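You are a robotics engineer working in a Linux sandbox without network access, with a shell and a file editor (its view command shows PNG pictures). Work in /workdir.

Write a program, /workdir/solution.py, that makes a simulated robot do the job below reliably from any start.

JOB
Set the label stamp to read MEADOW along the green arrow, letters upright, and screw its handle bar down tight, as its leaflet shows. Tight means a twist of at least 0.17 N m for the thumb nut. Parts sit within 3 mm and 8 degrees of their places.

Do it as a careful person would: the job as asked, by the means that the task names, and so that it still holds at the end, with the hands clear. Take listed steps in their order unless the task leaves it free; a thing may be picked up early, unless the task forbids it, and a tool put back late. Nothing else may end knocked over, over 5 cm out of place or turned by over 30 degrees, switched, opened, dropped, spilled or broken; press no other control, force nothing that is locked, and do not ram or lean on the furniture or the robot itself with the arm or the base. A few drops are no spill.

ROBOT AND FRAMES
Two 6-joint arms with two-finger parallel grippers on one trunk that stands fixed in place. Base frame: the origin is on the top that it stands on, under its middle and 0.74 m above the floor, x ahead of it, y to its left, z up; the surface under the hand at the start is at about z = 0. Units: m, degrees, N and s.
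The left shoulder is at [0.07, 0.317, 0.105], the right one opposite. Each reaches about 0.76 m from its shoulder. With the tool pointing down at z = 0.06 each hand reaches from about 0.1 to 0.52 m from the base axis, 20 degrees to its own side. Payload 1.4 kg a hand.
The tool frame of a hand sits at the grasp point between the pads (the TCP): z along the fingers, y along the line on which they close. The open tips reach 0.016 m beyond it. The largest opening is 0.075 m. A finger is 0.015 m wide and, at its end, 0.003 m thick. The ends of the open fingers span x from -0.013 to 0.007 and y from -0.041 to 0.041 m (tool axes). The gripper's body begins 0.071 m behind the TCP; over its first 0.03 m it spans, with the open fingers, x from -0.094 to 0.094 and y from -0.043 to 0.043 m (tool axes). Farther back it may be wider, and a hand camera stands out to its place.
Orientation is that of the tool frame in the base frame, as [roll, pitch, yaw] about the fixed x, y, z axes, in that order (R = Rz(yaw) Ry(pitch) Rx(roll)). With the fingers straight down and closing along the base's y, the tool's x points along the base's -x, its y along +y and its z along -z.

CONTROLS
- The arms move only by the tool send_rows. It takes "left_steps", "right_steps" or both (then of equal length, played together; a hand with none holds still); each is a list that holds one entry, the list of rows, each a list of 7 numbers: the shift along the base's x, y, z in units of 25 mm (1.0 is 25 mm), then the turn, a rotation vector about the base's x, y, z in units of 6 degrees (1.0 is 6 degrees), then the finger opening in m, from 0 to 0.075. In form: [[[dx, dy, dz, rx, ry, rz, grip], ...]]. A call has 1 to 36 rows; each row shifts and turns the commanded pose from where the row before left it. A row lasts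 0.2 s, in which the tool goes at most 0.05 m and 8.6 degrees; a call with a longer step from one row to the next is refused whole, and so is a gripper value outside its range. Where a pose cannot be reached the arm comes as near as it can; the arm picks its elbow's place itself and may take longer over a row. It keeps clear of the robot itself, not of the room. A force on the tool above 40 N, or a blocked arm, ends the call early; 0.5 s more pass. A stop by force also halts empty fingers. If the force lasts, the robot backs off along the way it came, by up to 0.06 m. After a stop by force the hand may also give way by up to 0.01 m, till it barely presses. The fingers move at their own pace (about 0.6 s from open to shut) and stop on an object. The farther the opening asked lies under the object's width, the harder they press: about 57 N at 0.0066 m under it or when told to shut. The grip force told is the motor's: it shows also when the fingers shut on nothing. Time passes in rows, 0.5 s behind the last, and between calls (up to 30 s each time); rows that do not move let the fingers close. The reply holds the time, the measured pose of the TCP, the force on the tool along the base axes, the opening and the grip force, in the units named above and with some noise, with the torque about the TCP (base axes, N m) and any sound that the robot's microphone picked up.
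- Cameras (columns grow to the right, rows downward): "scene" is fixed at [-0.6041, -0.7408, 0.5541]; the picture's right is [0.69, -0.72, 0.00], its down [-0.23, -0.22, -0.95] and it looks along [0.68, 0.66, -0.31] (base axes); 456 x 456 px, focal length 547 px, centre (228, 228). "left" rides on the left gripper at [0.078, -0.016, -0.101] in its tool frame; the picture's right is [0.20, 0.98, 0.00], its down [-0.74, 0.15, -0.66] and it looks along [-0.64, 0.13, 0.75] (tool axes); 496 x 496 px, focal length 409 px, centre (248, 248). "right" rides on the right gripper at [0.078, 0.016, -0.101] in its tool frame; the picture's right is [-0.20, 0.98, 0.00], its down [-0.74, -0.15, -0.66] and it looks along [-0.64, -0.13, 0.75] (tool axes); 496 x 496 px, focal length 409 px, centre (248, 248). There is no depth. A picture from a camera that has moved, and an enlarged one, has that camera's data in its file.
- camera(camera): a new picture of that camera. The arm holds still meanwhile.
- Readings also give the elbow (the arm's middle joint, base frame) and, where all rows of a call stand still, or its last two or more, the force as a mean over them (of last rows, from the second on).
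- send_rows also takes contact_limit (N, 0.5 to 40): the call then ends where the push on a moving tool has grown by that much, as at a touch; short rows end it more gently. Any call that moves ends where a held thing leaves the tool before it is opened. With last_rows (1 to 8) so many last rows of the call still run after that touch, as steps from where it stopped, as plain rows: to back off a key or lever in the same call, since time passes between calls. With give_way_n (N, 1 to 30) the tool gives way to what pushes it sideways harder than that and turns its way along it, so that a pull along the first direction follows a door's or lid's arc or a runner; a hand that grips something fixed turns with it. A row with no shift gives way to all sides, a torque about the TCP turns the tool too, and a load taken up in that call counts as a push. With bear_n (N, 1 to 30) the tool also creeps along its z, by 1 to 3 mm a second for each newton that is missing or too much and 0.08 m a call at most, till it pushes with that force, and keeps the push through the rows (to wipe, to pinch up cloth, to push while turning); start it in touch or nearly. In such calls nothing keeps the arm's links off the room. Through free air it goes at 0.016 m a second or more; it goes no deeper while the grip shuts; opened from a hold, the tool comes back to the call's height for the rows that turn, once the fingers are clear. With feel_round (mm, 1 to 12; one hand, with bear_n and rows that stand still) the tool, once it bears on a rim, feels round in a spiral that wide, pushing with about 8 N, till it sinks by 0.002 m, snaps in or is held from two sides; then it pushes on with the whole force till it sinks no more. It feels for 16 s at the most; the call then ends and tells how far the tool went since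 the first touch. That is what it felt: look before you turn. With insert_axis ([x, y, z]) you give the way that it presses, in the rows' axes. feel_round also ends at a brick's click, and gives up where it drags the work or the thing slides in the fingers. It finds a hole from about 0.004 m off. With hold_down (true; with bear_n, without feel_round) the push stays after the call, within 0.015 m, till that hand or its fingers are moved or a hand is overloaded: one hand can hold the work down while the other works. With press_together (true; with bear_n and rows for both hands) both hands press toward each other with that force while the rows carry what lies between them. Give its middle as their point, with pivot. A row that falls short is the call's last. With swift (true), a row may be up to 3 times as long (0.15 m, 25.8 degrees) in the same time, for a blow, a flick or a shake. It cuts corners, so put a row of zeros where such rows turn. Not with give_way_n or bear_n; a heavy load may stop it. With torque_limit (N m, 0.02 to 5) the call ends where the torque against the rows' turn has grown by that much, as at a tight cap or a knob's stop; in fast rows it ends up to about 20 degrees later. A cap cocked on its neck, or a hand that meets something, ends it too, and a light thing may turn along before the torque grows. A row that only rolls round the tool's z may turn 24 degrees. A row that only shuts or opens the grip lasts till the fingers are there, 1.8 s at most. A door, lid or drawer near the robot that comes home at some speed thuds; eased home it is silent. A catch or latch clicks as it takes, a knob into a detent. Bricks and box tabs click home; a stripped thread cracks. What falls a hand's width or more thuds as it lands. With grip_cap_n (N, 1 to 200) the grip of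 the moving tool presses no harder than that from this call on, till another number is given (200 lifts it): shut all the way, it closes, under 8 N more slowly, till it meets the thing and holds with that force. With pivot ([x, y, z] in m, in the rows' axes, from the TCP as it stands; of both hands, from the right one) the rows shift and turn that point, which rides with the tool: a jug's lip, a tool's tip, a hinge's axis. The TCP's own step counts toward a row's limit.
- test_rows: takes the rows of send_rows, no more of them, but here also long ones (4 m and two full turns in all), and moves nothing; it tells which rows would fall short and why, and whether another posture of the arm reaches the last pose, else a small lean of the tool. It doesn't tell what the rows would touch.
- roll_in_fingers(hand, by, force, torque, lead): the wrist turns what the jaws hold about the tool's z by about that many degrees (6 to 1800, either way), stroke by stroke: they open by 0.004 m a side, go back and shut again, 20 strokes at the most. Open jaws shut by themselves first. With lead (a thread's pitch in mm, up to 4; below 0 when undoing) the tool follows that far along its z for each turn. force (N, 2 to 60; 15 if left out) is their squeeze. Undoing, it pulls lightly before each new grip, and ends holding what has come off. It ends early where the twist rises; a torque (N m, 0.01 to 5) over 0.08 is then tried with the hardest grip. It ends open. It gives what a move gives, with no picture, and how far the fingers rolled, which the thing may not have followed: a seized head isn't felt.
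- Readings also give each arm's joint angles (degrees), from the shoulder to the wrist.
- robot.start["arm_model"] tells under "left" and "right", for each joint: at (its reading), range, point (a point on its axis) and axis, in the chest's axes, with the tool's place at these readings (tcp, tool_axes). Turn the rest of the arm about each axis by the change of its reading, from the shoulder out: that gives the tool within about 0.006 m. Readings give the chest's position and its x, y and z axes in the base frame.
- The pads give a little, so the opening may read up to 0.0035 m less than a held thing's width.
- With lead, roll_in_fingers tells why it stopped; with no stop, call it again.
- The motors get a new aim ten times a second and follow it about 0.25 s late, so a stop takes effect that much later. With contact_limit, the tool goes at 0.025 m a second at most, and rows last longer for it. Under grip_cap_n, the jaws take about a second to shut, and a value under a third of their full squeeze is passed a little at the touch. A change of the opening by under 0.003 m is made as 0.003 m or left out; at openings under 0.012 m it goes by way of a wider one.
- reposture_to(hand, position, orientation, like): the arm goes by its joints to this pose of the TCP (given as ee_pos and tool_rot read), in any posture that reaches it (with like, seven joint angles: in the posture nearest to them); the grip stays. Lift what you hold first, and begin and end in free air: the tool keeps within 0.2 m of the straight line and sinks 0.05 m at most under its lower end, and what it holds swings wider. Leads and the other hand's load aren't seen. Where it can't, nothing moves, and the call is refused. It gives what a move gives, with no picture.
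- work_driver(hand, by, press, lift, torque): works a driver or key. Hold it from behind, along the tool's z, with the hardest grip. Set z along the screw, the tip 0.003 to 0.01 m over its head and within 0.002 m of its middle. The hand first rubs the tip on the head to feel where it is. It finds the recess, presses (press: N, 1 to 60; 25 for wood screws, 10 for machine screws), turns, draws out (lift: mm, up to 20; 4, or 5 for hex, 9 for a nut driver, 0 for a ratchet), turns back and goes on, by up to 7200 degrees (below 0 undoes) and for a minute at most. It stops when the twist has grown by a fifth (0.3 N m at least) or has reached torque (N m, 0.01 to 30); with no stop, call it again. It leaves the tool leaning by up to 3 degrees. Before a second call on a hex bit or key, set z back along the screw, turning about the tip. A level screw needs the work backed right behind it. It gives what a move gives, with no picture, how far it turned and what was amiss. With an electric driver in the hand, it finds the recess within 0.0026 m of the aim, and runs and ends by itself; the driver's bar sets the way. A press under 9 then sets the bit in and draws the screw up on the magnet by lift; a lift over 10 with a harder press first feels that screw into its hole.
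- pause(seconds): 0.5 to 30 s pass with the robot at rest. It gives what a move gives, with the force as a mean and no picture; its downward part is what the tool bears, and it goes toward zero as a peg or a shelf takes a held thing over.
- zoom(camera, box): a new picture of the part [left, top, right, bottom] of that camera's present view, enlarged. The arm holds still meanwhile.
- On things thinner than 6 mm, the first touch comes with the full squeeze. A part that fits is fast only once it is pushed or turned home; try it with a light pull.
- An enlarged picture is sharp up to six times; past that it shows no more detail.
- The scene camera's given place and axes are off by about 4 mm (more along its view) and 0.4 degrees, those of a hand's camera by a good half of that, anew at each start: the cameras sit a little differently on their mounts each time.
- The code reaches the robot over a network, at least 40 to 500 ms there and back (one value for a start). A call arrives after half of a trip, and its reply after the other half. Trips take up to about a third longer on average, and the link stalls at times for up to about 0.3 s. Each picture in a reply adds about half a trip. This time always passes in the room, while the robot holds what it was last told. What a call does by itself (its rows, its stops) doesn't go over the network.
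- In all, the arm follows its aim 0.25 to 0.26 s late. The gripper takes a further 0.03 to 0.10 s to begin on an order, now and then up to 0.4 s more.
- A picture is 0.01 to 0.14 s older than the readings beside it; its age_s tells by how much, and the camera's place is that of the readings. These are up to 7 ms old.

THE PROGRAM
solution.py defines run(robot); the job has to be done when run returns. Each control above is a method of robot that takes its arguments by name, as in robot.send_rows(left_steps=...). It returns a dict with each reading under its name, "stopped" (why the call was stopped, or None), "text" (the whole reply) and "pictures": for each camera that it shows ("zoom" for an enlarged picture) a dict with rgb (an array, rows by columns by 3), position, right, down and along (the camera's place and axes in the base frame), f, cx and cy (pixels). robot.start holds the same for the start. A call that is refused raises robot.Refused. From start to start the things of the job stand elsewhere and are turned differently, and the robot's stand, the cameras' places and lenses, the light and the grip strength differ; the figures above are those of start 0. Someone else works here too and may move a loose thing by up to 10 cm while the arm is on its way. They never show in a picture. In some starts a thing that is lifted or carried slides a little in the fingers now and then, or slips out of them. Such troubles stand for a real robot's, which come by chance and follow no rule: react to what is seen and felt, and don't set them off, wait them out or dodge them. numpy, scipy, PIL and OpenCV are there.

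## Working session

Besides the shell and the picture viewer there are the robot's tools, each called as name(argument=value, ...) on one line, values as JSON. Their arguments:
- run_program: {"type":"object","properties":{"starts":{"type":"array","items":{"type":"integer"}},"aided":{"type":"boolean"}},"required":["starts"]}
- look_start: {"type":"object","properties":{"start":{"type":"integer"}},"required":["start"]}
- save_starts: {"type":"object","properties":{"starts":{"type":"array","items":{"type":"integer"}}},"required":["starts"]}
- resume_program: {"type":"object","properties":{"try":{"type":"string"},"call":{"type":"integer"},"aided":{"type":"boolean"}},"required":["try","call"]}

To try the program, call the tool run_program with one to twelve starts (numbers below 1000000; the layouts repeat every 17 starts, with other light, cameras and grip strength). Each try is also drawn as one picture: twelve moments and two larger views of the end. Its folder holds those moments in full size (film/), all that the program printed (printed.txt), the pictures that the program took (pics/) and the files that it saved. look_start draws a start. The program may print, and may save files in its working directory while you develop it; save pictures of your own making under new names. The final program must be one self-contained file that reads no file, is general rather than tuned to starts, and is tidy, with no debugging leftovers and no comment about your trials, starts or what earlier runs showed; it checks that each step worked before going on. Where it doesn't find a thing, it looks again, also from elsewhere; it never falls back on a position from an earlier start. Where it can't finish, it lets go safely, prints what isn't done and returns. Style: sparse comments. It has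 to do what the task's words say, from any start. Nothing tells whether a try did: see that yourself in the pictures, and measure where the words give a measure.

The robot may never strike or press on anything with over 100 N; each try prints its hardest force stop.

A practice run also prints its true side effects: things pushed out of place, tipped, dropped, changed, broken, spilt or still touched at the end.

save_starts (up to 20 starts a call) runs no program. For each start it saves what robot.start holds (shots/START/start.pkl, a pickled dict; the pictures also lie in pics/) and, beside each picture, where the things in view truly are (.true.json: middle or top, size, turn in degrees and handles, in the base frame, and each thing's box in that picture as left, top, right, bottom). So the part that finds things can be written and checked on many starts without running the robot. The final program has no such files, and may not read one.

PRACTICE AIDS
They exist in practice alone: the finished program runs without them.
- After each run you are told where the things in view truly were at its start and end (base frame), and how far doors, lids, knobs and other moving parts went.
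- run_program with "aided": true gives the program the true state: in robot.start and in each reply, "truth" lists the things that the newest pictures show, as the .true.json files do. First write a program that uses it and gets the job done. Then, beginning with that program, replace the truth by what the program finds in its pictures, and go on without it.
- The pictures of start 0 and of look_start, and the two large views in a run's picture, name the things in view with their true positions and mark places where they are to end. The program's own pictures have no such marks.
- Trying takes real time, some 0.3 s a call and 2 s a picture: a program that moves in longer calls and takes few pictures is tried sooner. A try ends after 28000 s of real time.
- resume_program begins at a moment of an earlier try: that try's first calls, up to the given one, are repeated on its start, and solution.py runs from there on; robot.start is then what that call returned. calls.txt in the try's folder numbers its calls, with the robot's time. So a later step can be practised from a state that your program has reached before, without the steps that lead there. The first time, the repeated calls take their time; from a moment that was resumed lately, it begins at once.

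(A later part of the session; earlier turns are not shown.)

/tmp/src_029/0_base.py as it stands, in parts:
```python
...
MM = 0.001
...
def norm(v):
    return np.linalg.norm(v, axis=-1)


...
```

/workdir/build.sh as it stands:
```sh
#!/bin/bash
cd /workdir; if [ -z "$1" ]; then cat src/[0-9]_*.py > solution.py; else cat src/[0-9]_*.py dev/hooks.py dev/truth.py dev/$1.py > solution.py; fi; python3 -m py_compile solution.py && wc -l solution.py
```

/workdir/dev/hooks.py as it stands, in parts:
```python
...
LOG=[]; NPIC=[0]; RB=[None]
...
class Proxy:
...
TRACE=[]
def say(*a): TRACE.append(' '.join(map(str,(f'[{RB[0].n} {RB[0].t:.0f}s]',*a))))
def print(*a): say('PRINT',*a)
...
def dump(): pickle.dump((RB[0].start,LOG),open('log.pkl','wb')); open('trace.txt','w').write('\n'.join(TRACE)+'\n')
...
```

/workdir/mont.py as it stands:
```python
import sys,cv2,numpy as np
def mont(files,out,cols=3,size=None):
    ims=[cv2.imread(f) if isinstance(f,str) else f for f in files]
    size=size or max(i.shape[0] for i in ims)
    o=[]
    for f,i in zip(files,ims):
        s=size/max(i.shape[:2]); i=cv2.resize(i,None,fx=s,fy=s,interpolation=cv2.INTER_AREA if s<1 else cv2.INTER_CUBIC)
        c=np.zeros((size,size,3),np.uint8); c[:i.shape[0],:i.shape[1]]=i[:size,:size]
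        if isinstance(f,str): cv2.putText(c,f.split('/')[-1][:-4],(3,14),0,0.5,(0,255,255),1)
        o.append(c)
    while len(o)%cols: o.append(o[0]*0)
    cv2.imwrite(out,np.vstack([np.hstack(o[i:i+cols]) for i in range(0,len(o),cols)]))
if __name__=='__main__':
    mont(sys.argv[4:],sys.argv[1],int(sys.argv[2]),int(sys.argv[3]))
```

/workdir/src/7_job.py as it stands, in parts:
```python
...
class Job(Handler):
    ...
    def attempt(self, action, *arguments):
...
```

View /tmp/m.png

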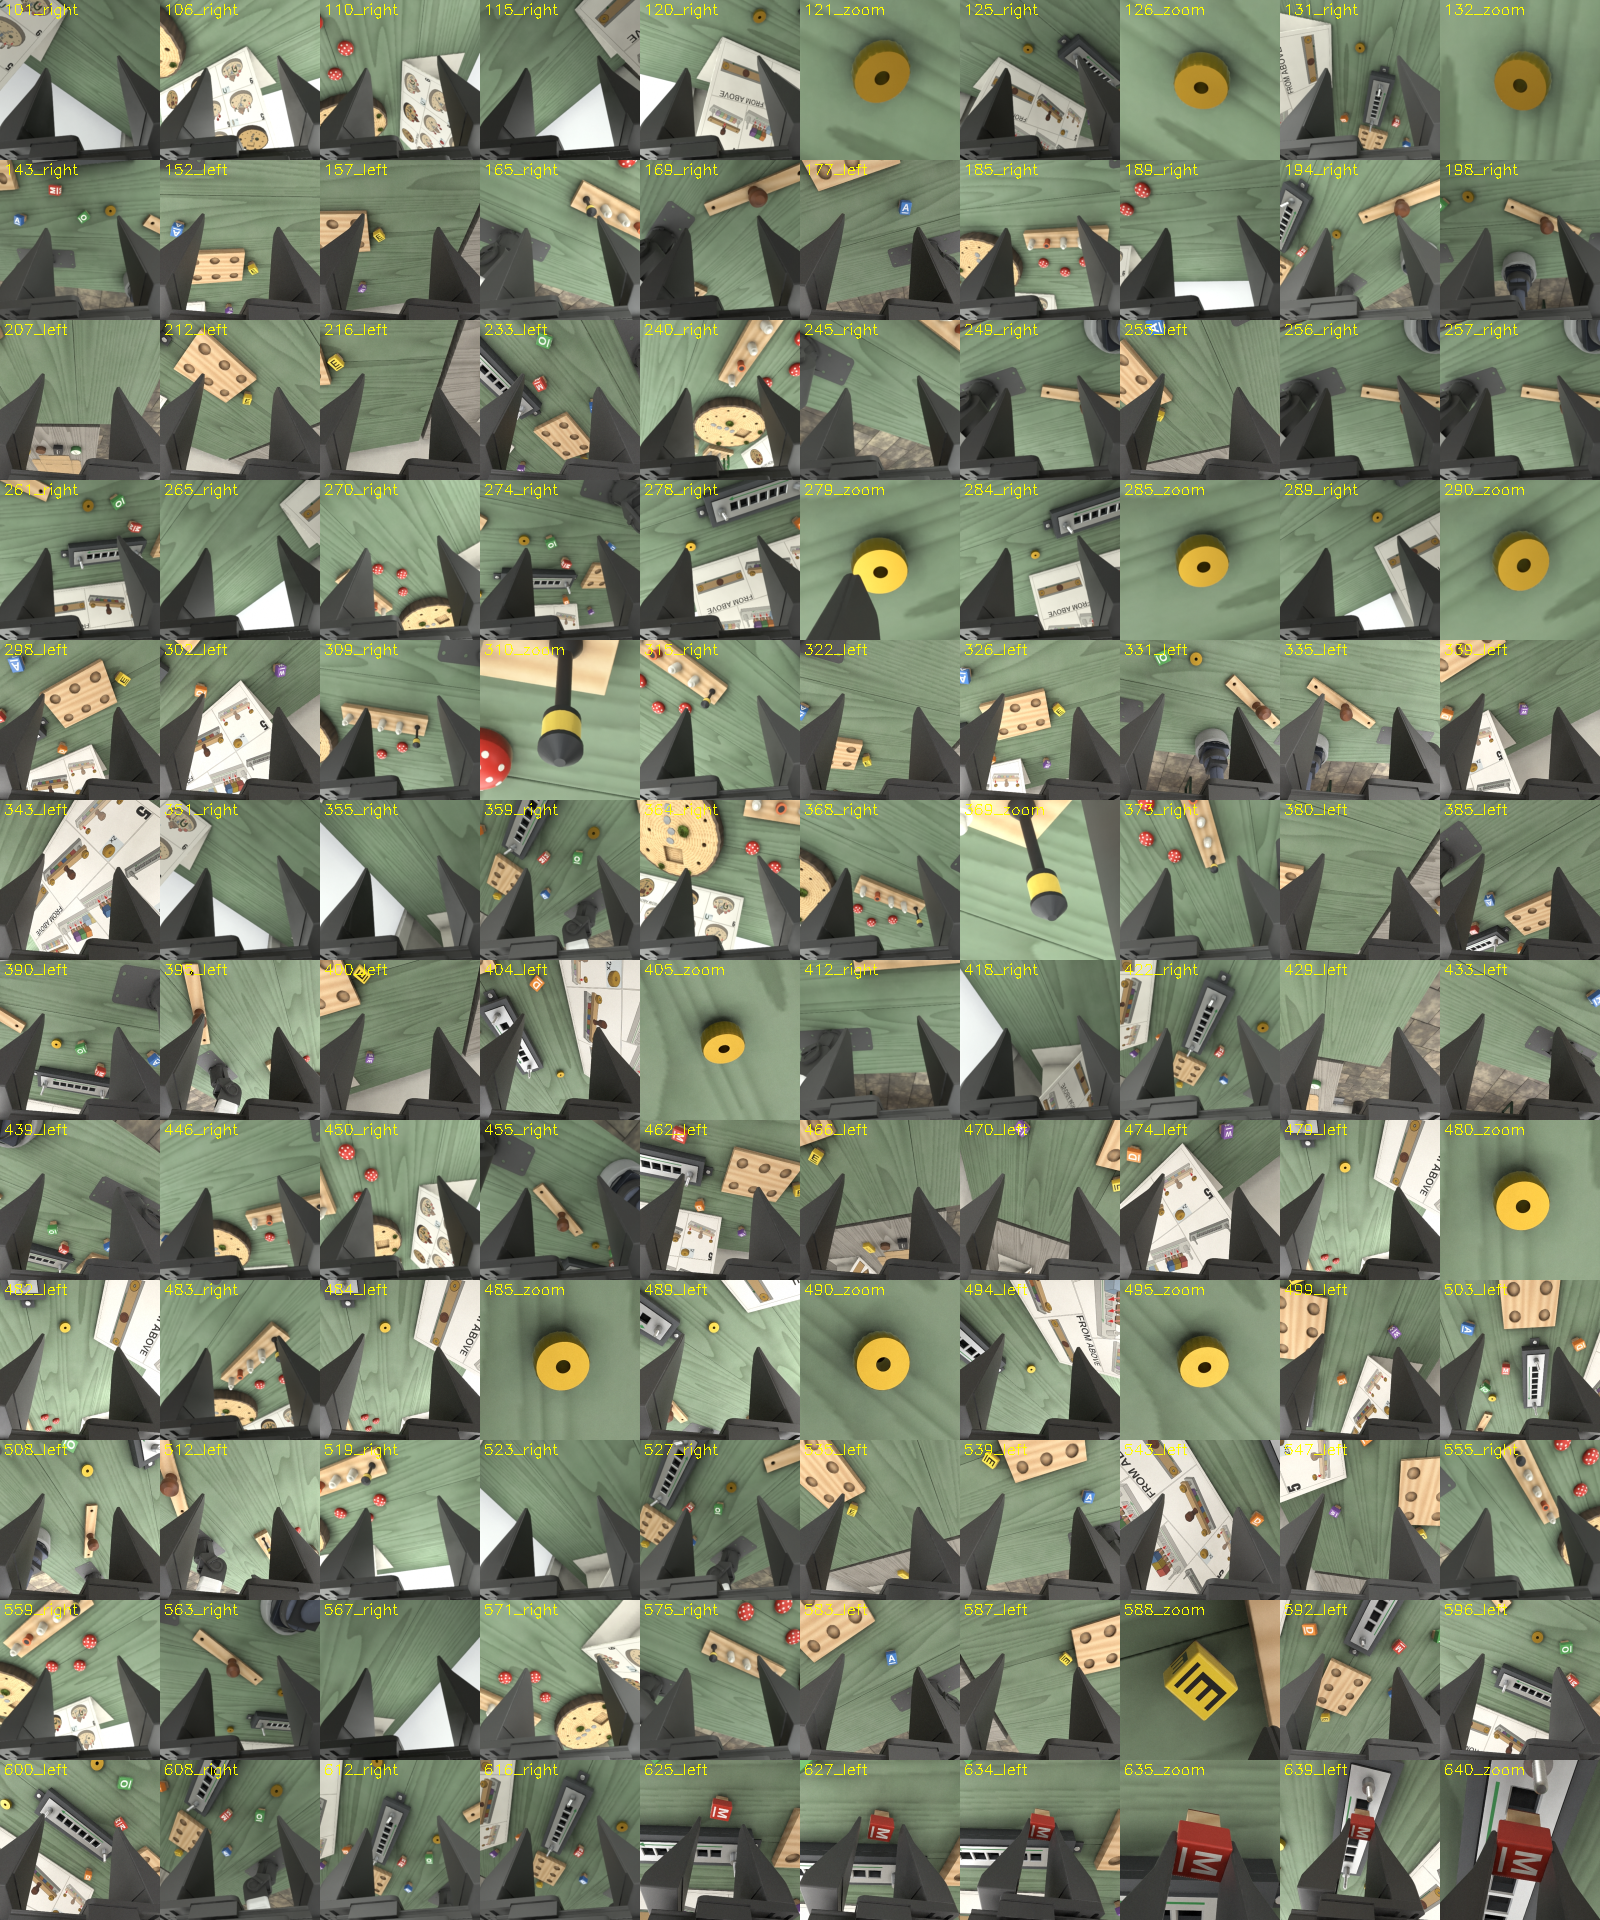

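```bash
cd /workdir && cat dev/x6.py; echo -----; cat dev/hooks.py; echo -----; cat dev/truth.py | head -60; ls dev
```

```text
def run(robot):
    robot=Proxy(robot); t0=time.time()
    try:
        job=Job(robot); job.work()
        say('leaflet',job.leaflet.known and (job.leaflet.pose[:2,3].round(3),round(bearing(job.leaflet.pose[:3,0]))),'holder',job.holder.known)
    except Exception: say('CRASH',traceback.format_exc())
    dump()
    builtins.print(f'calls {robot.n} pics {NPIC[0]} real {time.time()-t0:.0f}s cpu {time.process_time():.0f}s rss {__import__("resource").getrusage(0).ru_maxrss>>10}MB')
    for l in [l for l in TRACE if 'PRINT' in l or 'CRASH' in l][-4:]: builtins.print(l[-300:])
-----

# ======== dev hooks
import pickle, time, traceback
np.set_printoptions(linewidth=200, suppress=True, precision=2)
LOG=[]; NPIC=[0]; RB=[None]
def slim(r):
    r=dict(r); r.pop('arm_model',None)
    if r.get('pictures'): r['pictures']={k:{**p,'rgb':cv2.imencode('.png',np.asarray(p['rgb']))[1]} for k,p in r['pictures'].items()}
    return r
class Proxy:
    def __init__(s,r): s._r=r; s.start=r.start; s.Refused=r.Refused; s.n=0; s.t=0; s.truth=r.start.get('truth'); s.last=r.start; RB[0]=s
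    def __getattr__(s,name):
        f=getattr(s._r,name)
        def call(**k):
            r=f(**k); s.n+=1; s.t=r.get('t',s.t); s.last=r
            if r.get('pictures'): NPIC[0]+=1; s.truth=r.get('truth')
            LOG.append(('call',s.n,name,k,slim(r)))
            if r.get('stopped'): say('STOPPED',name,r['stopped'])
            if name=='send_rows' and 'out of reach' in r['text']: say('SHORT',[l for l in r['text'].split('\n') if 'out of reach' in l])
            if name=='send_rows' and ('sound' in r['text'] or 'heard' in r['text']): say('SOUND',[l for l in r['text'].split('\n') if 'sound' in l or 'heard' in l])
            return r
        return call
TRACE=[]
def say(*a): TRACE.append(' '.join(map(str,(f'[{RB[0].n} {RB[0].t:.0f}s]',*a))))
def print(*a): say('PRINT',*a)
import builtins
def dump(): pickle.dump((RB[0].start,LOG),open('log.pkl','wb')); open('trace.txt','w').write('\n'.join(TRACE)+'\n')
def g6(d): return np.r_[d[:3]/MM,d[3:]/DEG]
def draw(v,items,s=2):
    im=cv2.resize(v.rgb[...,::-1],None,fx=s,fy=s,interpolation=cv2.INTER_CUBIC)
    for sh,X in items:
        rows,uv,n=v.edges(sh,X)
        if not len(rows): continue
        d,st=v.measure(rows,uv,n,2)
        for u,a,b in zip(uv,d,st):
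            col=(0,255,0) if b>.3 and abs(a)<.6 else (0,255,255) if b>.3 and abs(a)<1.2 else (0,0,255)
            cv2.circle(im,tuple(np.int32(((u+.5)*s-.5)*16)),20,col,-1,cv2.LINE_AA,4)
    return im
_fit=Fit.__init__
def _f(s,views,shape,*a,**k): s.views,s.shape=views,shape; _fit(s,views,shape,*a,**k); FITS.append(s); del FITS[:-12]
FITS=[]; Fit.__init__=_f
def snap(fit,tag): cv2.imwrite(f'd{RB[0].n:04d}_{tag}.jpg'.replace(' ',''),draw(fit.views[-1],[(fit.shape,fit.X)],1.5),[cv2.IMWRITE_JPEG_QUALITY,75])
VERB=1
def wrap_(cls,name,after=None,before=None):
    if not hasattr(cls,name): return
    f=getattr(cls,name)
    def g(s,*a,**k):
        st=before(s,*a,**k) if before else None
        try: r=f(s,*a,**k)
        except Setback:
            if name=='check_hold' and FITS: say('holdfail',[round(x.share,2) for x in FITS[-6:]]); snap(max(FITS[-6:],key=lambda x:x.share),'hold_FAIL')
            raise
        if after: after(s,r,st,*a,**k)
        return r
    setattr(cls,name,g)
def _lb(s,arm,thing,fit,*a):
    X,H=s.belief.expect(arm,thing); return g6(gap(X,fit.X))
def _la(s,r,st,arm,thing,fit,*a):
    LOG.append(('learn',RB[0].n,arm.hand,thing.name,s.things.index(thing),arm.q.copy(),arm.slack.copy(),fit.X,getattr(fit,'info',None),fit.share,r,arm.mount,thing.pose if thing.known else None,arm.width))
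    say('see',arm.hand[0],thing.name,'ok' if r else 'FAIL',f'{fit.share:.2f} n{fit.count:.0f}',st.round(1)); snap(fit,thing.name.replace(' ','')+('' if r else '_FAIL'))
wrap_(Bench,'learn',_la,_lb)
def _ha(s,r,st,arm,*a):
    f=[f for f in FITS if np.allclose(arm.mount@f.X,arm.hold) and f.views[0] is r[-1]]
    if not f: say('hold-unseen',[round(x.share,2) for x in FITS[-7:]]); snap(FITS[-7:][0],'hold_UNSEEN'); return
    f=f[-1]
    LOG.append(('hold',RB[0].n,arm.hand,arm.load.name,f.X,f.share,arm.width,arm.mount))
    D=arm.hold@inv(st); say('hold',arm.load.name,f'{f.share:.2f} n{f.count:.0f} w{arm.width/MM:.1f}',((carry(arm.hold,arm.load.middle)-carry(st,arm.load.middle))/MM).round(1),(unrot(D[:3,:3])/DEG).round(1)); snap(f,'hold')
wrap_(Bench,'check_hold',_ha,lambda s,arm,*a:arm.hold.copy())
wrap_(Arm,'settle',lambda s,r,st,T,p,w,above=0,**k:say('settle',RB[0].n-st[0],'moves',st[1].round(1),'->',g6(s.miss(T,p,s.q)).round(1)),lambda s,T,p,*a,**k:(RB[0].n,g6(s.miss(T,p,s.q))))
def _fa(s,r,st,path,*a,**k): LOG.append(('follow',RB[0].n,s.hand,st,np.array(path[-1]),s.q.copy(),a,k,s.lag.copy()))
wrap_(Arm,'follow',_fa,lambda s,*a,**k:s.q.copy())
wrap_(Job,'push',lambda s,r,st,arm,*a,**k:say('push z',round(r/MM,1),'calls',RB[0].n-st,RB[0].last.get(arm.hand+'_contact_force')),lambda s,*a,**k:RB[0].n)
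def _pa(s,r,st,thing,*a,**k):
    if not r: return say('PLAN none',thing.name,thing.centre.round(3),thing.pose[2,:3].round(1))
    arm,k,goal,stop=r; T=thing.pose@GRASPS[thing.kind].poses[k]
    say('PLAN',thing.name,arm.hand,'at',thing.centre.round(3),'up',thing.pose[2,:3].round(1),'head',round(bearing(-T[:3,0])),'lean',round(np.degrees(np.arcsin(-T[2,0]))),f'w{GRASPS[thing.kind].width[k]/MM:.0f}','goal' if stop is None else ('stop',stop[:2,3].round(2),stop[2,:3].round(1)),f'{time.time()-st:.1f}s')
wrap_(Handler,'plan',_pa,lambda *a,**k:time.time())
_sb=Setback.__init__
def _s(s,*a): _sb(s,*a); say('SETBACK',*a)
Setback.__init__=_s
def _ia(s,r,st,dq): LOG.append(('inch',RB[0].n,s.hand,st,dq,s.q-st,s.trim.copy()))
wrap_(Arm,'inch',_ia,lambda s,*a,**k:s.q.copy())

def _sa(s,r,st,arm,thing,views,*a):
    F=[f for f in FITS[-3:] if f.views is views and f.shape is thing.shape]
    if not r and F:
        f=max(F,key=lambda f:f.share); say('sightfail',arm.hand[0],thing.name,f'{f.share:.2f} n{f.count:.0f}'); snap(f,thing.name+'_NOSIGHT')
wrap_(Bench,'sight',_sa)
wrap_(Job,'sits',lambda s,r,st,arm,thing,place,*a:say('SITS',thing.name,r,g6(gap(place,thing.seat)).round(1) if r else (s.belief.x[thing.part][:3]/MM).round(1)))
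wrap_(Job,'see_nut',lambda s,r,st,arm,nut:say('NUT',(nut.seat[:3,3]/MM).round(1)))
wrap_(Arm,'barred',lambda s,r,st,path:r and say('barred',s.hand,len(path),r[:8],np.round(path[-1]),RB[0].last['text'].split('(')[-1][:70]))
def _ida(s,r,st,thing,view,*a):
    if r is None and FITS and FITS[-1].views[0] is view:
        f=max([f for f in FITS if f.views[0] is view],key=lambda f:f.share); say('noid',thing.name,f'{f.share:.2f} n{f.count:.0f}')
        if f.share>.55: snap(f,thing.name+'_NOID')
wrap_(Finder,'identify',_ida)
wrap_(Bench,'adopt',lambda s,r,st,arm,thing,fit:say('ADOPT',thing.name,r,*((thing.centre.round(3),thing.pose[2,:3].round(2),round(bearing(thing.pose[:3,0]))) if r else ())))
wrap_(Finder,'go_and_look',lambda s,r,st,*a:say('lookout',r.hand,r.q.round()))
wrap_(Job,'tighten',lambda s,r,st,arm,path:say('tighten',round(r,2),'turned',round(st[0]-arm.q[5],1),'w',arm.width,[e[4][arm.hand+'_wrist_torque'][2] for e in LOG[st[1]:] if e[0]=='call']),lambda s,arm,path:(arm.q[5],len(LOG)))
wrap_(Job,'circle',lambda s,r,st,nut:say('circle',r[0].hand,len(r[1])*4,'lean',round(np.degrees(np.arccos(-r[1][0][2,2])))))
wrap_(Job,'attempt',None,lambda s,action,*a:say('STEP',action.__name__,*[getattr(x,'name',getattr(x,'hand','')) for x in a]))
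def _ma(s,r,st): LOG.append(('mount',s.hand,s.mount)); say('mount',s.hand,r,round(FITS[-1].share,2),g6(gap(st,s.mount)).round(1))
wrap_(Arm,'find_mount',_ma,lambda s:s.mount)
-----
def from_truth(job,T):
    by=lambda n:[t for t in T if t['name']==n]
    P=lambda t,z=0:pose(rz(t['yaw']),[*t['centre'][:2],z])
    job.frame.put(P(by('stamp frame')[0],PLATE_TOP*MM),3*MM,1)
    job.holder.put(P(by('letter holder')[0]),3*MM,1)
    job.leaflet.put(P(by('stamp leaflet')[0])@shift(y=-.0965),3*MM,1)
    job.bar.put(P(by('handle bar')[0]),3*MM,1)
    for b,t in zip(job.blocks,by('letter block')): b.put(P(t),3*MM,1)
    for b,t in zip(job.nuts,by('thumb nut')): b.put(P(t),3*MM,1)
def calib(job):
    for arm in job.arms:
        m=arm.mount; say('mount',arm.find_mount(),g6(gap(m,arm.mount)))
    for arm in job.arms[::-1]:
        job.use(arm)
        az=bearing(job.frame.centre-arm.chain.base); d=norm((job.frame.centre-arm.chain.base)[:2])
        for da,roll,sh in ((0,0,15),(12,-45,20),(-12,45,20)):
            q=np.array([az+da,sh,-10,-15,0,roll*0.0+(-da*3)]); job.travel(arm,arm.tool(q))
            v=arm.see()
            for t in (job.frame,*job.parts):
                uv=v.project(carry(inv(arm.camera()),t.centre))
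                if v.inside(uv,30) and uv[1]<260: job.sight(arm,t,[v] if t.radius>.05 else [job.close_up(arm,v,carry(inv(arm.camera()),t.centre),.06)])
        say(arm.hand,job.belief.x[arm.part][:18])
a2.py
aims.py
base.py
cal.py
dbg.py
drift.py
e1.py
e2.py
e3.py
e4.py
fol.py
geo.py
hooks.py
k2.py
kin.py
layouts.py
off.py
old_models.py
sim.py
src_v1
stat.py
stray.py
t_find.py
t_hold.py
t_mc.py
t_nut.py
t_plan.py
t_tilt.py
t_tilt2.py
t_tilt3.py
t_tilt4.py
truth.py
v2.py
x1.py
x10.py
x11.py
x12.py
x13.py
x2.py
x3.py
x4.py
x5.py
x6.py
x7.py
x8.py
x9.py
```

```bash
cd /workdir && cat dev/x13.py | head -20; cat > dev/x14.py <<'EOF'
def run(robot):
    robot=Proxy(robot); t0=time.time()
    try:
        job=Job(robot)
        for i in range(2):
            if job.attempt(job.survey): break
        T={}
        for e in LOG:
            if e[0]=='call':
                for t in e[4].get('truth') or []: T[(t['name'],tuple(np.round(t['centre'][:2],2)))]=t
        names={'block':'letter block','nut':'thumb nut','bar':'handle bar','frame':'stamp frame','holder':'letter holder'}
        out=[]
        for t in job.things:
            if t is job.leaflet: continue
            if not t.known: out.append(t.name+' missing'); continue
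            d=min([norm((np.array(u['centre'])-t.centre)[:2]) for u in T.values() if u['name']==names[t.kind]],default=9)
            if d>0.008: out.append(f'{t.name} off {d/MM:.0f}')
        builtins.print('lookouts',sum('lookout' in l for l in TRACE),'leaflet',job.leaflet.known,out)
    except Exception: say('CRASH',traceback.format_exc()); builtins.print(TRACE[-1])
    dump()
EOF
./build.sh x14
```

```text
def run(robot):
    robot=Proxy(robot); job=Job(robot); arm=job.arms[1]
    T=[t for t in robot.start['truth'] if t['name']=='stamp leaflet'][0]
    az=bearing(np.array(T['centre'])-job.arms[0].chain.base)
    arm=job.arms[0]
    job.travel(arm,arm.tool(np.array([az,-25,15,-12,0,0.])))
    v=arm.see(); cv2.imwrite('w.png',v.rgb[...,::-1])
    c=v.project(carry(inv(v.told),T['centre'])); builtins.print(c)
    for i,(dx,dy) in enumerate([(-75,0),(75,0)]):
        u,w=np.clip(c+[dx,dy],120,376).astype(int).tolist()
        cv2.imwrite(f'z{i}.png',arm.see([u-120,w-120,u+120,w+120]).rgb[...,::-1])
2074 solution.py
```

run_program(starts=[119], aided=true)

```text
start 119: the program ran to its end; ended at 269 s after 167 calls; force stops 0; side effects: none; picture: runs/033_start119/film.png
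truly, at the start (base frame, m): letter block middle [0.273, 0.22, 0.017], turned -10.0 degrees; letter block middle [0.336, 0.51, 0.017], turned 122.0 degrees; letter block middle [0.458, 0.279, 0.017], turned 119.0 degrees; letter block middle [0.208, 0.159, 0.017], turned -146.0 degrees; letter block middle [0.562, 0.443, 0.017], turned -125.0 degrees; handle bar middle [0.146, -0.076, 0.032], turned 62.0 degrees; thumb nut middle [0.218, 0.096, 0.007], turned -93.0 degrees; thumb nut middle [0.423, -0.019, 0.007], turned 94.0 degrees; toadstool cap middle [0.332, -0.44, 0.01], turned -90.0 degrees; toy lantern middle [0.242, -0.411, 0.049], turned -90.0 degrees; toadstool stem middle [0.242, -0.453, 0.033], turned -90.0 degrees; letter holder middle [0.337, 0.405, 0.009], turned -90.0 degrees; peg holder middle [0.242, -0.495, 0.01], turned -90.0 degrees; charcoal carton middle [0.237, 0.965, 0.01], turned -96.0 degrees; moss tin middle [0.157, 0.965, 0.01], turned -70.0 degrees; coir tablet middle [0.317, 0.97, 0.01], turned -90.0 degrees
truly, at the end (base frame, m): letter block middle [0.273, 0.22, 0.017], turned -10.0 degrees; letter block middle [0.336, 0.51, 0.017], turned 122.0 degrees; letter block middle [0.203, 0.335, 0.017], turned -111.0 degrees; letter block middle [0.458, 0.279, 0.017], turned 119.0 degrees; letter block middle [0.208, 0.159, 0.017], turned -146.0 degrees; letter block middle [0.562, 0.443, 0.017], turned -125.0 degrees; handle bar middle [0.146, -0.076, 0.032], turned 62.0 degrees; thumb nut middle [0.218, 0.096, 0.007], turned -93.0 degrees; thumb nut middle [0.423, -0.019, 0.007], turned 94.0 degrees; stamp frame middle [0.352, 0.16, 0.044], turned -90.0 degrees; letter holder middle [0.337, 0.405, 0.009], turned -90.0 degrees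; stamp leaflet middle [0.607, 0.145, 0.133], turned -92.0 degrees
lookouts 30 leaflet True ['stamp frame off 13', 'letter holder off 13', 'letter M off 13', 'letter E off 13', 'letter A off 13', 'letter D off 14', 'letter O off 13', 'letter W off 14', 'handle bar off 12', 'thumb nut 1 off 13', 'thumb nut 2 off 430']
```

```bash
cd /workdir && grep -n "nut 2\|letter E\|lookout" runs/033_start119/trace.txt | cut -c1-140 | head -70; ls runs/033_start119/d*nut2* | head
```

```text
4:[9 14s] lookout right [ 45.  -0.  -2.  -5. -10.  55.]
5:[11 14s] noid letter E 0.38 n61
12:[15 26s] lookout right [75.  1. -2. -5. -0.  0.]
23:[25 44s] lookout left [  0. -11.  10.  -5.  10. -55.]
26:[27 44s] noid letter E 0.93 n41
34:[30 44s] see l thumb nut 2 ok 0.98 n45 [-0.  -1.2  0.   1.8 -0.   1.1]
35:[30 44s] ADOPT thumb nut 2 True [0.35 0.51 0.01] [-0.  1. -0.] 33
38:[33 53s] lookout left [-15.   0.  -2.  -5.  10. -54.]
42:[35 53s] see l letter E FAIL 0.80 n35 [-1.5  0.3 19.3  1.1  5.2 -0. ]
43:[35 53s] ADOPT letter E False
44:[38 59s] lookout left [-30.  -1.  -2.  -5.  10. -55.]
49:[40 59s] noid letter E 0.44 n76
50:[43 66s] lookout left [-45.  21. -29.  -5.  10. -55.]
51:[45 66s] noid letter E 0.38 n62
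52:[48 74s] lookout left [ -75.   30.  -42.   -5.    8. -105.]
54:[56 90s] lookout right [-31. -11.  10.  -5.   0.   1.]
55:[60 97s] lookout right [  0.  20. -28.  -5. -10.  55.]
62:[73 111s] lookout left [ 45. -24.  25.  -5.  10. -55.]
67:[74 111s] sightfail l thumb nut 2 0.57 n69
68:[77 117s] lookout left [ 15.  20. -28.  -5.  10. -54.]
71:[81 123s] lookout left [  0.  20. -28.  -5.  10. -55.]
74:[85 133s] lookout left [-45. -26.  25.  -5.  -8. 105.]
80:[86 133s] sightfail l thumb nut 2 0.00 n0
81:[92 146s] lookout right [-60. -24.  25.  -5.  10. -55.]
82:[96 152s] lookout right [-15. -25.  25.  -5.  10. -56.]
83:[98 152s] noid letter E 0.37 n62
84:[101 158s] lookout right [-30. -24.  25.  -5.  10. -54.]
85:[103 158s] noid letter E 0.43 n62
86:[106 164s] lookout right [-45. -12.  10.  -5.  10. -55.]
87:[110 171s] lookout right [-30.  20. -28.  -5.   0.   0.]
88:[112 171s] noid letter E 0.43 n62
89:[115 177s] lookout right [-45.  31. -42.  -5.   0.   0.]
90:[119 185s] lookout right [ 15.  31. -42.  -6. -10.  55.]
91:[123 192s] lookout right [ 75.  -0.  -2.  -5. -10.  54.]
97:[130 206s] lookout left [ 45. -11.  10.  -5.  -0.  -0.]
99:[131 206s] sightfail l thumb nut 2 0.62 n75
100:[134 214s] lookout left [ 45. -25.  25.  -5.  -8. 105.]
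102:[138 221s] lookout left [ 45.  20. -29.  -5.  -8. 105.]
104:[139 221s] sightfail l thumb nut 2 0.42 n77
105:[140 221s] see l letter E ok 1.00 n112 [ 0.1 -0.1 -0.1 -0.3 -0.4 -0. ]
106:[140 221s] ADOPT letter E True [0.32 0.51 0.02] [ 0. -0.  1.] 122
107:[143 228s] lookout left [  0.  -0.  -1.  -5.  -8. 105.]
110:[144 228s] see l letter E ok 0.93 n104 [ 0.1  0.1 -0.1 -0.1  0.  -0.2]
113:[144 228s] sightfail l thumb nut 2 0.19 n61
114:[147 236s] lookout left [-45.   1.  -2.  -5. -10.  55.]
120:[151 241s] lookout left [-30.  -0.  -2.  -5. -10.  55.]
127:[158 257s] lookout right [ 75.  31. -42.  -6. -10.  55.]
131:[159 257s] sightfail r letter E 0.50 n89
135:[159 257s] sightfail r thumb nut 2 0.38 n47
136:[162 263s] lookout right [ 60.  20. -27.  -5. -10.  55.]
140:[163 263s] sightfail r letter E 0.00 n0
145:[163 263s] sightfail r thumb nut 2 0.00 n0
146:[166 269s] lookout right [ 60.  31. -42.  -5. -10.  55.]
150:[167 269s] see r letter E ok 0.91 n22 [-0.  -0.   0.  -0.1  0.  -0.2]
156:[167 269s] sightfail r thumb nut 2 0.00 n3
runs/033_start119/d0030_thumbnut2.jpg
runs/033_start119/d0074_thumbnut2_NOSIGHT.jpg
runs/033_start119/d0086_thumbnut2_NOSIGHT.jpg
runs/033_start119/d0131_thumbnut2_NOSIGHT.jpg
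runs/033_start119/d0139_thumbnut2_NOSIGHT.jpg
runs/033_start119/d0144_thumbnut2_NOSIGHT.jpg
runs/033_start119/d0159_thumbnut2_NOSIGHT.jpg
runs/033_start119/d0163_thumbnut2_NOSIGHT.jpg
runs/033_start119/d0167_thumbnut2_NOSIGHT.jpg
```

```bash
cd /workdir && python3 mont.py /tmp/m.png 4 380 runs/033_start119/d0030_thumbnut2.jpg runs/033_start119/d0074_thumbnut2_NOSIGHT.jpg runs/033_start119/d0131_thumbnut2_NOSIGHT.jpg runs/033_start119/d0035*letterE*.jpg; sed -n 1,43p runs/033_start119/trace.txt | cut -c1-130
```

```text
[0 0s] STEP survey
[1 0s] mount left True 0.99 [-0.9 -0.4  2.6 -0.  -0.  -0. ]
[2 0s] mount right True 1.0 [-2.3 -1.6 -3.8 -0.  -0.  -0.1]
[9 14s] lookout right [ 45.  -0.  -2.  -5. -10.  55.]
[11 14s] noid letter E 0.38 n61
[12 14s] noid letter D 0.31 n51
[12 14s] noid letter D 0.37 n88
[12 14s] see r thumb nut 1 ok 0.96 n97 [ 0.1  0.6 24.   5.3 -1.2  0. ]
[12 14s] ADOPT thumb nut 1 True [0.23 0.09 0.01] [0. 0. 1.] -2
[12 14s] see r stamp frame ok 0.84 n205 [ 0.   0.   0.1  0.2 -0.3 -0. ]
[12 14s] ADOPT stamp frame True [0.37 0.14 0.04] [0. 0. 1.] -96
[15 26s] lookout right [75.  1. -2. -5. -0.  0.]
[16 26s] see r stamp frame ok 0.86 n50 [ 11.9 -15.5  -3.4  -0.7   0.5   0.2]
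[16 26s] see r thumb nut 1 ok 0.88 n94 [  0.6   0.7  -1.5   0.2  -0.2 -14.7]
[17 26s] see r letter M ok 0.99 n169 [-0.1 -0.1 -2.  -0.3  0.3  0. ]
[17 26s] ADOPT letter M True [0.28 0.21 0.02] [-0. -0.  1.] -12
[18 26s] noid letter D 0.25 n51
[19 26s] see r letter O ok 0.96 n123 [ 0.2  0.  -1.6  0.2 -0.6 -0. ]
[19 26s] ADOPT letter O True [0.21 0.15 0.02] [ 0. -0.  1.] -148
[19 26s] noid letter holder 1.00 n50
[19 26s] see r handle bar ok 0.91 n85 [-1.7  0.1 10.   0.1  3.1  0. ]
[19 26s] ADOPT handle bar True [ 0.14 -0.08  0.03] [-0.  0.  1.] 60
[25 44s] lookout left [  0. -11.  10.  -5.  10. -55.]
[26 44s] see l stamp frame ok 0.84 n115 [-17.5   0.7   7.    2.    0.6   0.2]
[26 44s] see l letter M ok 0.96 n27 [ 0.9 -0.5 -1.  -0.  -0.   0. ]
[27 44s] noid letter E 0.93 n41
[28 44s] see l letter A ok 1.00 n106 [-0.   0.5 -5.1  1.7  0.2 -0. ]
[28 44s] ADOPT letter A True [0.2  0.33 0.02] [-0.  0.  1.] -111
[29 44s] see l letter D ok 0.97 n121 [ 0.2  0.1 -3.   0.5 -0.7 -0. ]
[29 44s] ADOPT letter D True [0.45 0.27 0.02] [ 0. -0.  1.] 118
[30 44s] see l letter W ok 1.00 n160 [ 0.1 -0.2 -1.6 -0.6 -0.3  0. ]
[30 44s] ADOPT letter W True [0.56 0.44 0.02] [-0. -0.  1.] -126
[30 44s] see l thumb nut 1 FAIL 0.98 n45 [139.1 420.8  10.8  89.   25.9  24.5]
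[30 44s] see l thumb nut 2 ok 0.98 n45 [-0.  -1.2  0.   1.8 -0.   1.1]
[30 44s] ADOPT thumb nut 2 True [0.35 0.51 0.01] [-0.  1. -0.] 33
[30 44s] see l letter holder ok 1.00 n110 [ 0.   0.  -0.   0.3 -0.1  0. ]
[30 44s] ADOPT letter holder True [0.33 0.4  0.01] [0. 0. 1.] -91
[33 53s] lookout left [-15.   0.  -2.  -5.  10. -54.]
[34 53s] see l stamp frame ok 0.87 n154 [ 1.6  0.1  1.1  0.  -0.3  0. ]
[34 53s] see l letter M ok 0.99 n136 [ 0.3 -0.7 -0.5 -0.1 -0.1  0.4]
[34 53s] see l letter D ok 0.97 n117 [ 0.   0.4 -0.5 -0.   0.1  0.1]
[35 53s] see l letter E FAIL 0.80 n35 [-1.5  0.3 19.3  1.1  5.2 -0. ]
[35 53s] ADOPT letter E False
```

View /tmp/m.png

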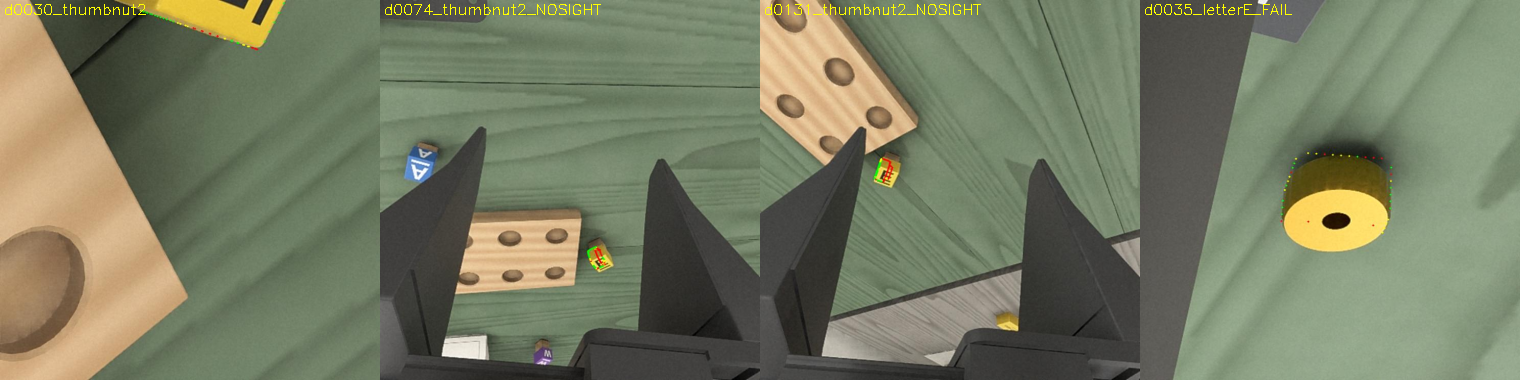

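```bash
cd /workdir && for r in runs/027_* runs/030_* runs/025_*; do [ -f $r/trace.txt ] || continue; echo -n "$r: "; awk '/STEP set_letter/{exit} /lookout/{L++} /sightfail/ && /letter [A-Z] |thumb/ {n=$NF; sub("n","",n); if(n+0>35) printf "%s%s(%s,%s) ", $6,$7,$(NF-1),n} /see . (letter [A-Z] |thumb).* ok/{ok++} END{print " | looks",L,"ok",ok}' $r/trace.txt; done
```

```text
runs/027_start102: W0.65(0.65,126) D0.60(0.60,120)  | looks 14 ok 10
runs/027_start103: M0.46(0.46,40)  | looks 11 ok 5
runs/027_start104:  | looks 12 ok 4
runs/027_start106: W0.41(0.41,155)  | looks 10 ok 8
runs/027_start107:  | looks 11 ok 8
runs/027_start108: A0.62(0.62,141)  | looks 13 ok 12
runs/030_start109:  | looks 15 ok 14
runs/030_start111:  | looks 11 ok 10
runs/030_start112:  | looks 11 ok 9
runs/030_start113: O0.66(0.66,115) W0.32(0.32,127)  | looks 31 ok 12
runs/030_start114: E0.97(0.97,115) W0.93(0.93,56)  | looks 12 ok 3
runs/030_start115: M0.66(0.66,171) D0.54(0.54,118) D0.54(0.54,120)  | looks 14 ok 4
runs/025_start86: nut2(0.45,94) nut2(0.51,94) E0.26(0.26,129) D0.20(0.20,122) M0.32(0.32,126) E0.20(0.20,128) D0.25(0.25,104) M0.66(0.66,135) M0.59(0.59,135) E0.34(0.34,129) D0.66(0.66,122) O0.81(0.81,140) W0.27(0.27,157) O0.95(0.95,106) A0.69(0.69,89)  | looks 73 ok 20
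runs/025_start87:  | looks 18 ok 9
runs/025_start90: M0.63(0.63,170) D0.65(0.65,77) W0.61(0.61,129) D0.54(0.54,119) O0.41(0.41,88)  | looks 19 ok 10
runs/025_start96: O0.12(0.12,115) O0.60(0.60,106) W0.66(0.66,69) nut2(0.29,93)  | looks 15 ok 18
```

```bash
cd /workdir && for r in runs/027_* runs/030_* runs/025_* runs/026_*; do [ -f $r/trace.txt ] || continue; grep -B1 "ADOPT \(letter [A-Z]\|thumb nut .\) True" $r/trace.txt | grep "see " | sed 's/.*see . \(letter [A-Z]\|thumb nut\)[ 12]* \(ok\|FAIL\) \([0-9.]*\) n\([0-9]*\).*/\1 \3 \4/' | awk -v r=$r '$4<75{print r,$0}'; done | head -50; cat dev/off.py | head -50; cat dev/t_find.py
```

```text
runs/027_start102 thumb nut 0.95 69
runs/027_start104 letter D 0.98 64
runs/027_start104 letter E 0.99 73
runs/027_start104 letter M 1.00 62
runs/027_start107 thumb nut 0.96 49
runs/027_start107 thumb nut 0.98 57
runs/027_start108 letter W 1.00 63
runs/027_start108 letter E 1.00 74
runs/030_start109 letter O 1.00 62
runs/030_start111 letter O 0.98 44
runs/030_start113 letter O 1.00 74
runs/030_start114 letter O 0.86 52
runs/030_start115 thumb nut 0.93 70
runs/025_start86 thumb nut 1.00 73
runs/025_start86 letter O 0.86 59
runs/025_start86 thumb nut 0.92 68
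runs/025_start86 thumb nut 0.97 62
runs/025_start87 letter D 0.91 57
runs/025_start87 letter O 0.96 68
runs/025_start90 thumb nut 0.98 51
runs/025_start90 letter O 0.87 45
runs/025_start96 letter M 0.79 28
runs/025_start96 letter M 0.86 52
runs/026_start100 letter A 1.00 69
runs/026_start100 letter M 0.80 68
runs/026_start100 letter O 1.00 72
runs/026_start100 letter O 1.00 72
runs/026_start100 letter O 0.94 53
runs/026_start105 thumb nut 0.85 72
runs/026_start105 letter D 1.00 66
runs/026_start105 thumb nut 0.97 58
runs/026_start77 letter O 0.98 66
runs/026_start77 thumb nut 0.98 62
runs/026_start77 letter O 0.97 72
runs/026_start77 thumb nut 0.96 66
runs/026_start77 thumb nut 0.98 70
runs/026_start86 letter M 0.97 48
runs/026_start86 letter E 0.98 56
import pickle,time,glob,sys
for f in sorted(glob.glob('/workdir/src/[0-9]_*.py')): exec(open(f).read())
exec('def draw'+open('/workdir/dev/hooks.py').read().split('def draw')[1].split('_fit=')[0])
sys.path.insert(0,'/workdir')
from mont import mont
np.set_printoptions(linewidth=220,suppress=True,precision=2)
def g6(d): return np.r_[d[:3]/MM,d[3:]/DEG]
def load(run):
    st,L=pickle.load(open(f'{run}/log.pkl','rb')); return st,L,{e[1]:e for e in L if e[0]=='call'}
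def pic(call):
    p=list(call[4]['pictures'].values())[0]; return {**p,'rgb':cv2.imdecode(p['rgb'],1)}
def readq(K,r,h): return K.ik(pose(Rotation.from_euler('xyz',r[h+'_tool_rot'],degrees=True).as_matrix(),r[h+'_ee_pos']))
def plot(panels,out='p.png',cols=3,size=420):
    """panels: (title,[(x,y,style)],xlim,ylim)"""
    ims=[]; COL={'b':(200,60,0),'r':(0,0,220),'g':(0,150,0),'k':(0,0,0),'m':(200,0,200),'c':(200,180,0)}
    for p in panels:
        t,S=p[:2]; ax=np.concatenate([np.ravel(s[0]) for s in S]); ay=np.concatenate([np.ravel(s[1]) for s in S])
        xl=p[2] if len(p)>2 and p[2] else (ax.min(),ax.max()+1e-9); yl=p[3] if len(p)>3 else (ay.min(),ay.max()+1e-9)
        im=np.full((size,size,3),255,np.uint8)
        f=lambda x,y:(int(30+(x-xl[0])/(xl[1]-xl[0])*(size-40)),int(size-20-(y-yl[0])/(yl[1]-yl[0])*(size-40)))
        for k,l in enumerate((xl,yl)):
            st=10**np.floor(np.log10((l[1]-l[0])/2.5)); st*=[1,2,5][int((l[1]-l[0])/st>9)+int((l[1]-l[0])/st>18)]
            for v in np.arange(np.ceil(l[0]/st)*st,l[1],st):
                a,b=(f(v,yl[0]),f(v,yl[1])) if k==0 else (f(xl[0],v),f(xl[1],v))
                cv2.line(im,a,b,(215,)*3); cv2.putText(im,f'{round(v,6):g}',(a[0]-8,size-5) if k==0 else (0,a[1]+4),0,.35,(0,0,0))
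        for x,y,s in S:
            P=[f(a,b) for a,b in zip(x,y)]
            if '-' in s: cv2.polylines(im,[np.int32(P)],False,COL[s[0]],1,cv2.LINE_AA)
            if '.' in s:
                for q in P: cv2.circle(im,q,2,COL[s[0]],-1)
        cv2.putText(im,str(t),(35,14),0,.5,(0,0,0)); ims.append(im)
    while len(ims)%cols: ims.append(ims[0]*0+255)
    cv2.imwrite(out,np.vstack([np.hstack(ims[i:i+cols]) for i in range(0,len(ims),cols)]))
exec(open('/workdir/dev/off.py').read())
import os
os.makedirs('/tmp/o',exist_ok=True); os.chdir('/tmp/o')
exec(open('/workdir/dev/hooks.py').read())
class Fake:
    Refused=ValueError
    def __init__(s,st): s.start=st; s.n=0; s.t=0
    def camera(s,camera): return {**s.call[4],'pictures':{camera:pic(s.call)}}
    def zoom(s,camera,box):
        c=np.array(box).reshape(2,2).mean(0)
        for z in s.zooms:
            if norm(np.array(z[3]['box']).reshape(2,2).mean(0)-c)<12: return {'pictures':{'zoom':pic(z)}}
        p=pic(s.call); l,t,r,b=box; k=448/(r-l); say('fakezoom')
        return {'pictures':{'zoom':{**p,'rgb':cv2.resize(p['rgb'][t:b,l:r],None,fx=k,fy=k,interpolation=cv2.INTER_CUBIC),'f':p['f']*k,'cx':(p['cx']-l)*k,'cy':(p['cy']-t)*k}}}
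for S in sys.argv[1:]:
    st,L,C=load(f'/workdir/runs/{S.split(":")[0]}'); R=Fake(st); RB[0]=R; TRACE.clear()
    for f in glob.glob('*.jpg'): os.remove(f)
    job=Job(R); A={a.hand:a for a in job.arms}
    for e in L:
        if e[0]=='mount': A[e[1]].mount=e[2]
    calls=[e for e in L if e[0]=='call'][:int((S+':999').split(':')[1])]; truth={}
    t0=time.time()
    for i,e in enumerate(calls):
        if e[2] not in('zoom','camera','test_rows'):
            for a in job.arms: a.note(e[4])
        if e[2]=='camera' and i>1:
            R.call,R.n,R.zooms=e,e[1],[]
            for z in calls[i+1:]:
                if z[2]!='zoom': break
                R.zooms.append(z)
            for t in e[4]['truth']: truth[(t['name'],*t['centre'])]=t
            say('LEADS',np.round(job.look_round(A[e[3]['camera']])[1],2).tolist())
    open(f'/tmp/o/trace{S}.txt','w').write('\n'.join(TRACE))
    out=[]
    for t in job.things:
        if not t.known: out.append(t.name+' MISSING'); continue
        c=t.centre if t.kind!='leaflet' else carry(t.pose,[0,.0965,0])
        k={'block':'letter block','nut':'thumb nut','leaflet':'stamp leaflet'}.get(t.kind,t.name)
        u=min((u for u in truth.values() if u['name']==k),key=lambda u:norm(c[:2]-u['centre'][:2]))
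        out.append(f"{t.name.split()[-1]} {norm(c[:2]-u['centre'][:2])/MM:.0f}mm {(bearing(t.pose[:3,0])-u['yaw']+180)%360-180:.0f}"+('' if t.pose[2,2]>.99 else ' LYING'))
    builtins.print(S,f'{time.time()-t0:.0f}s',' | '.join(out))
    builtins.print('rss',__import__('resource').getrusage(0).ru_maxrss>>10)
```

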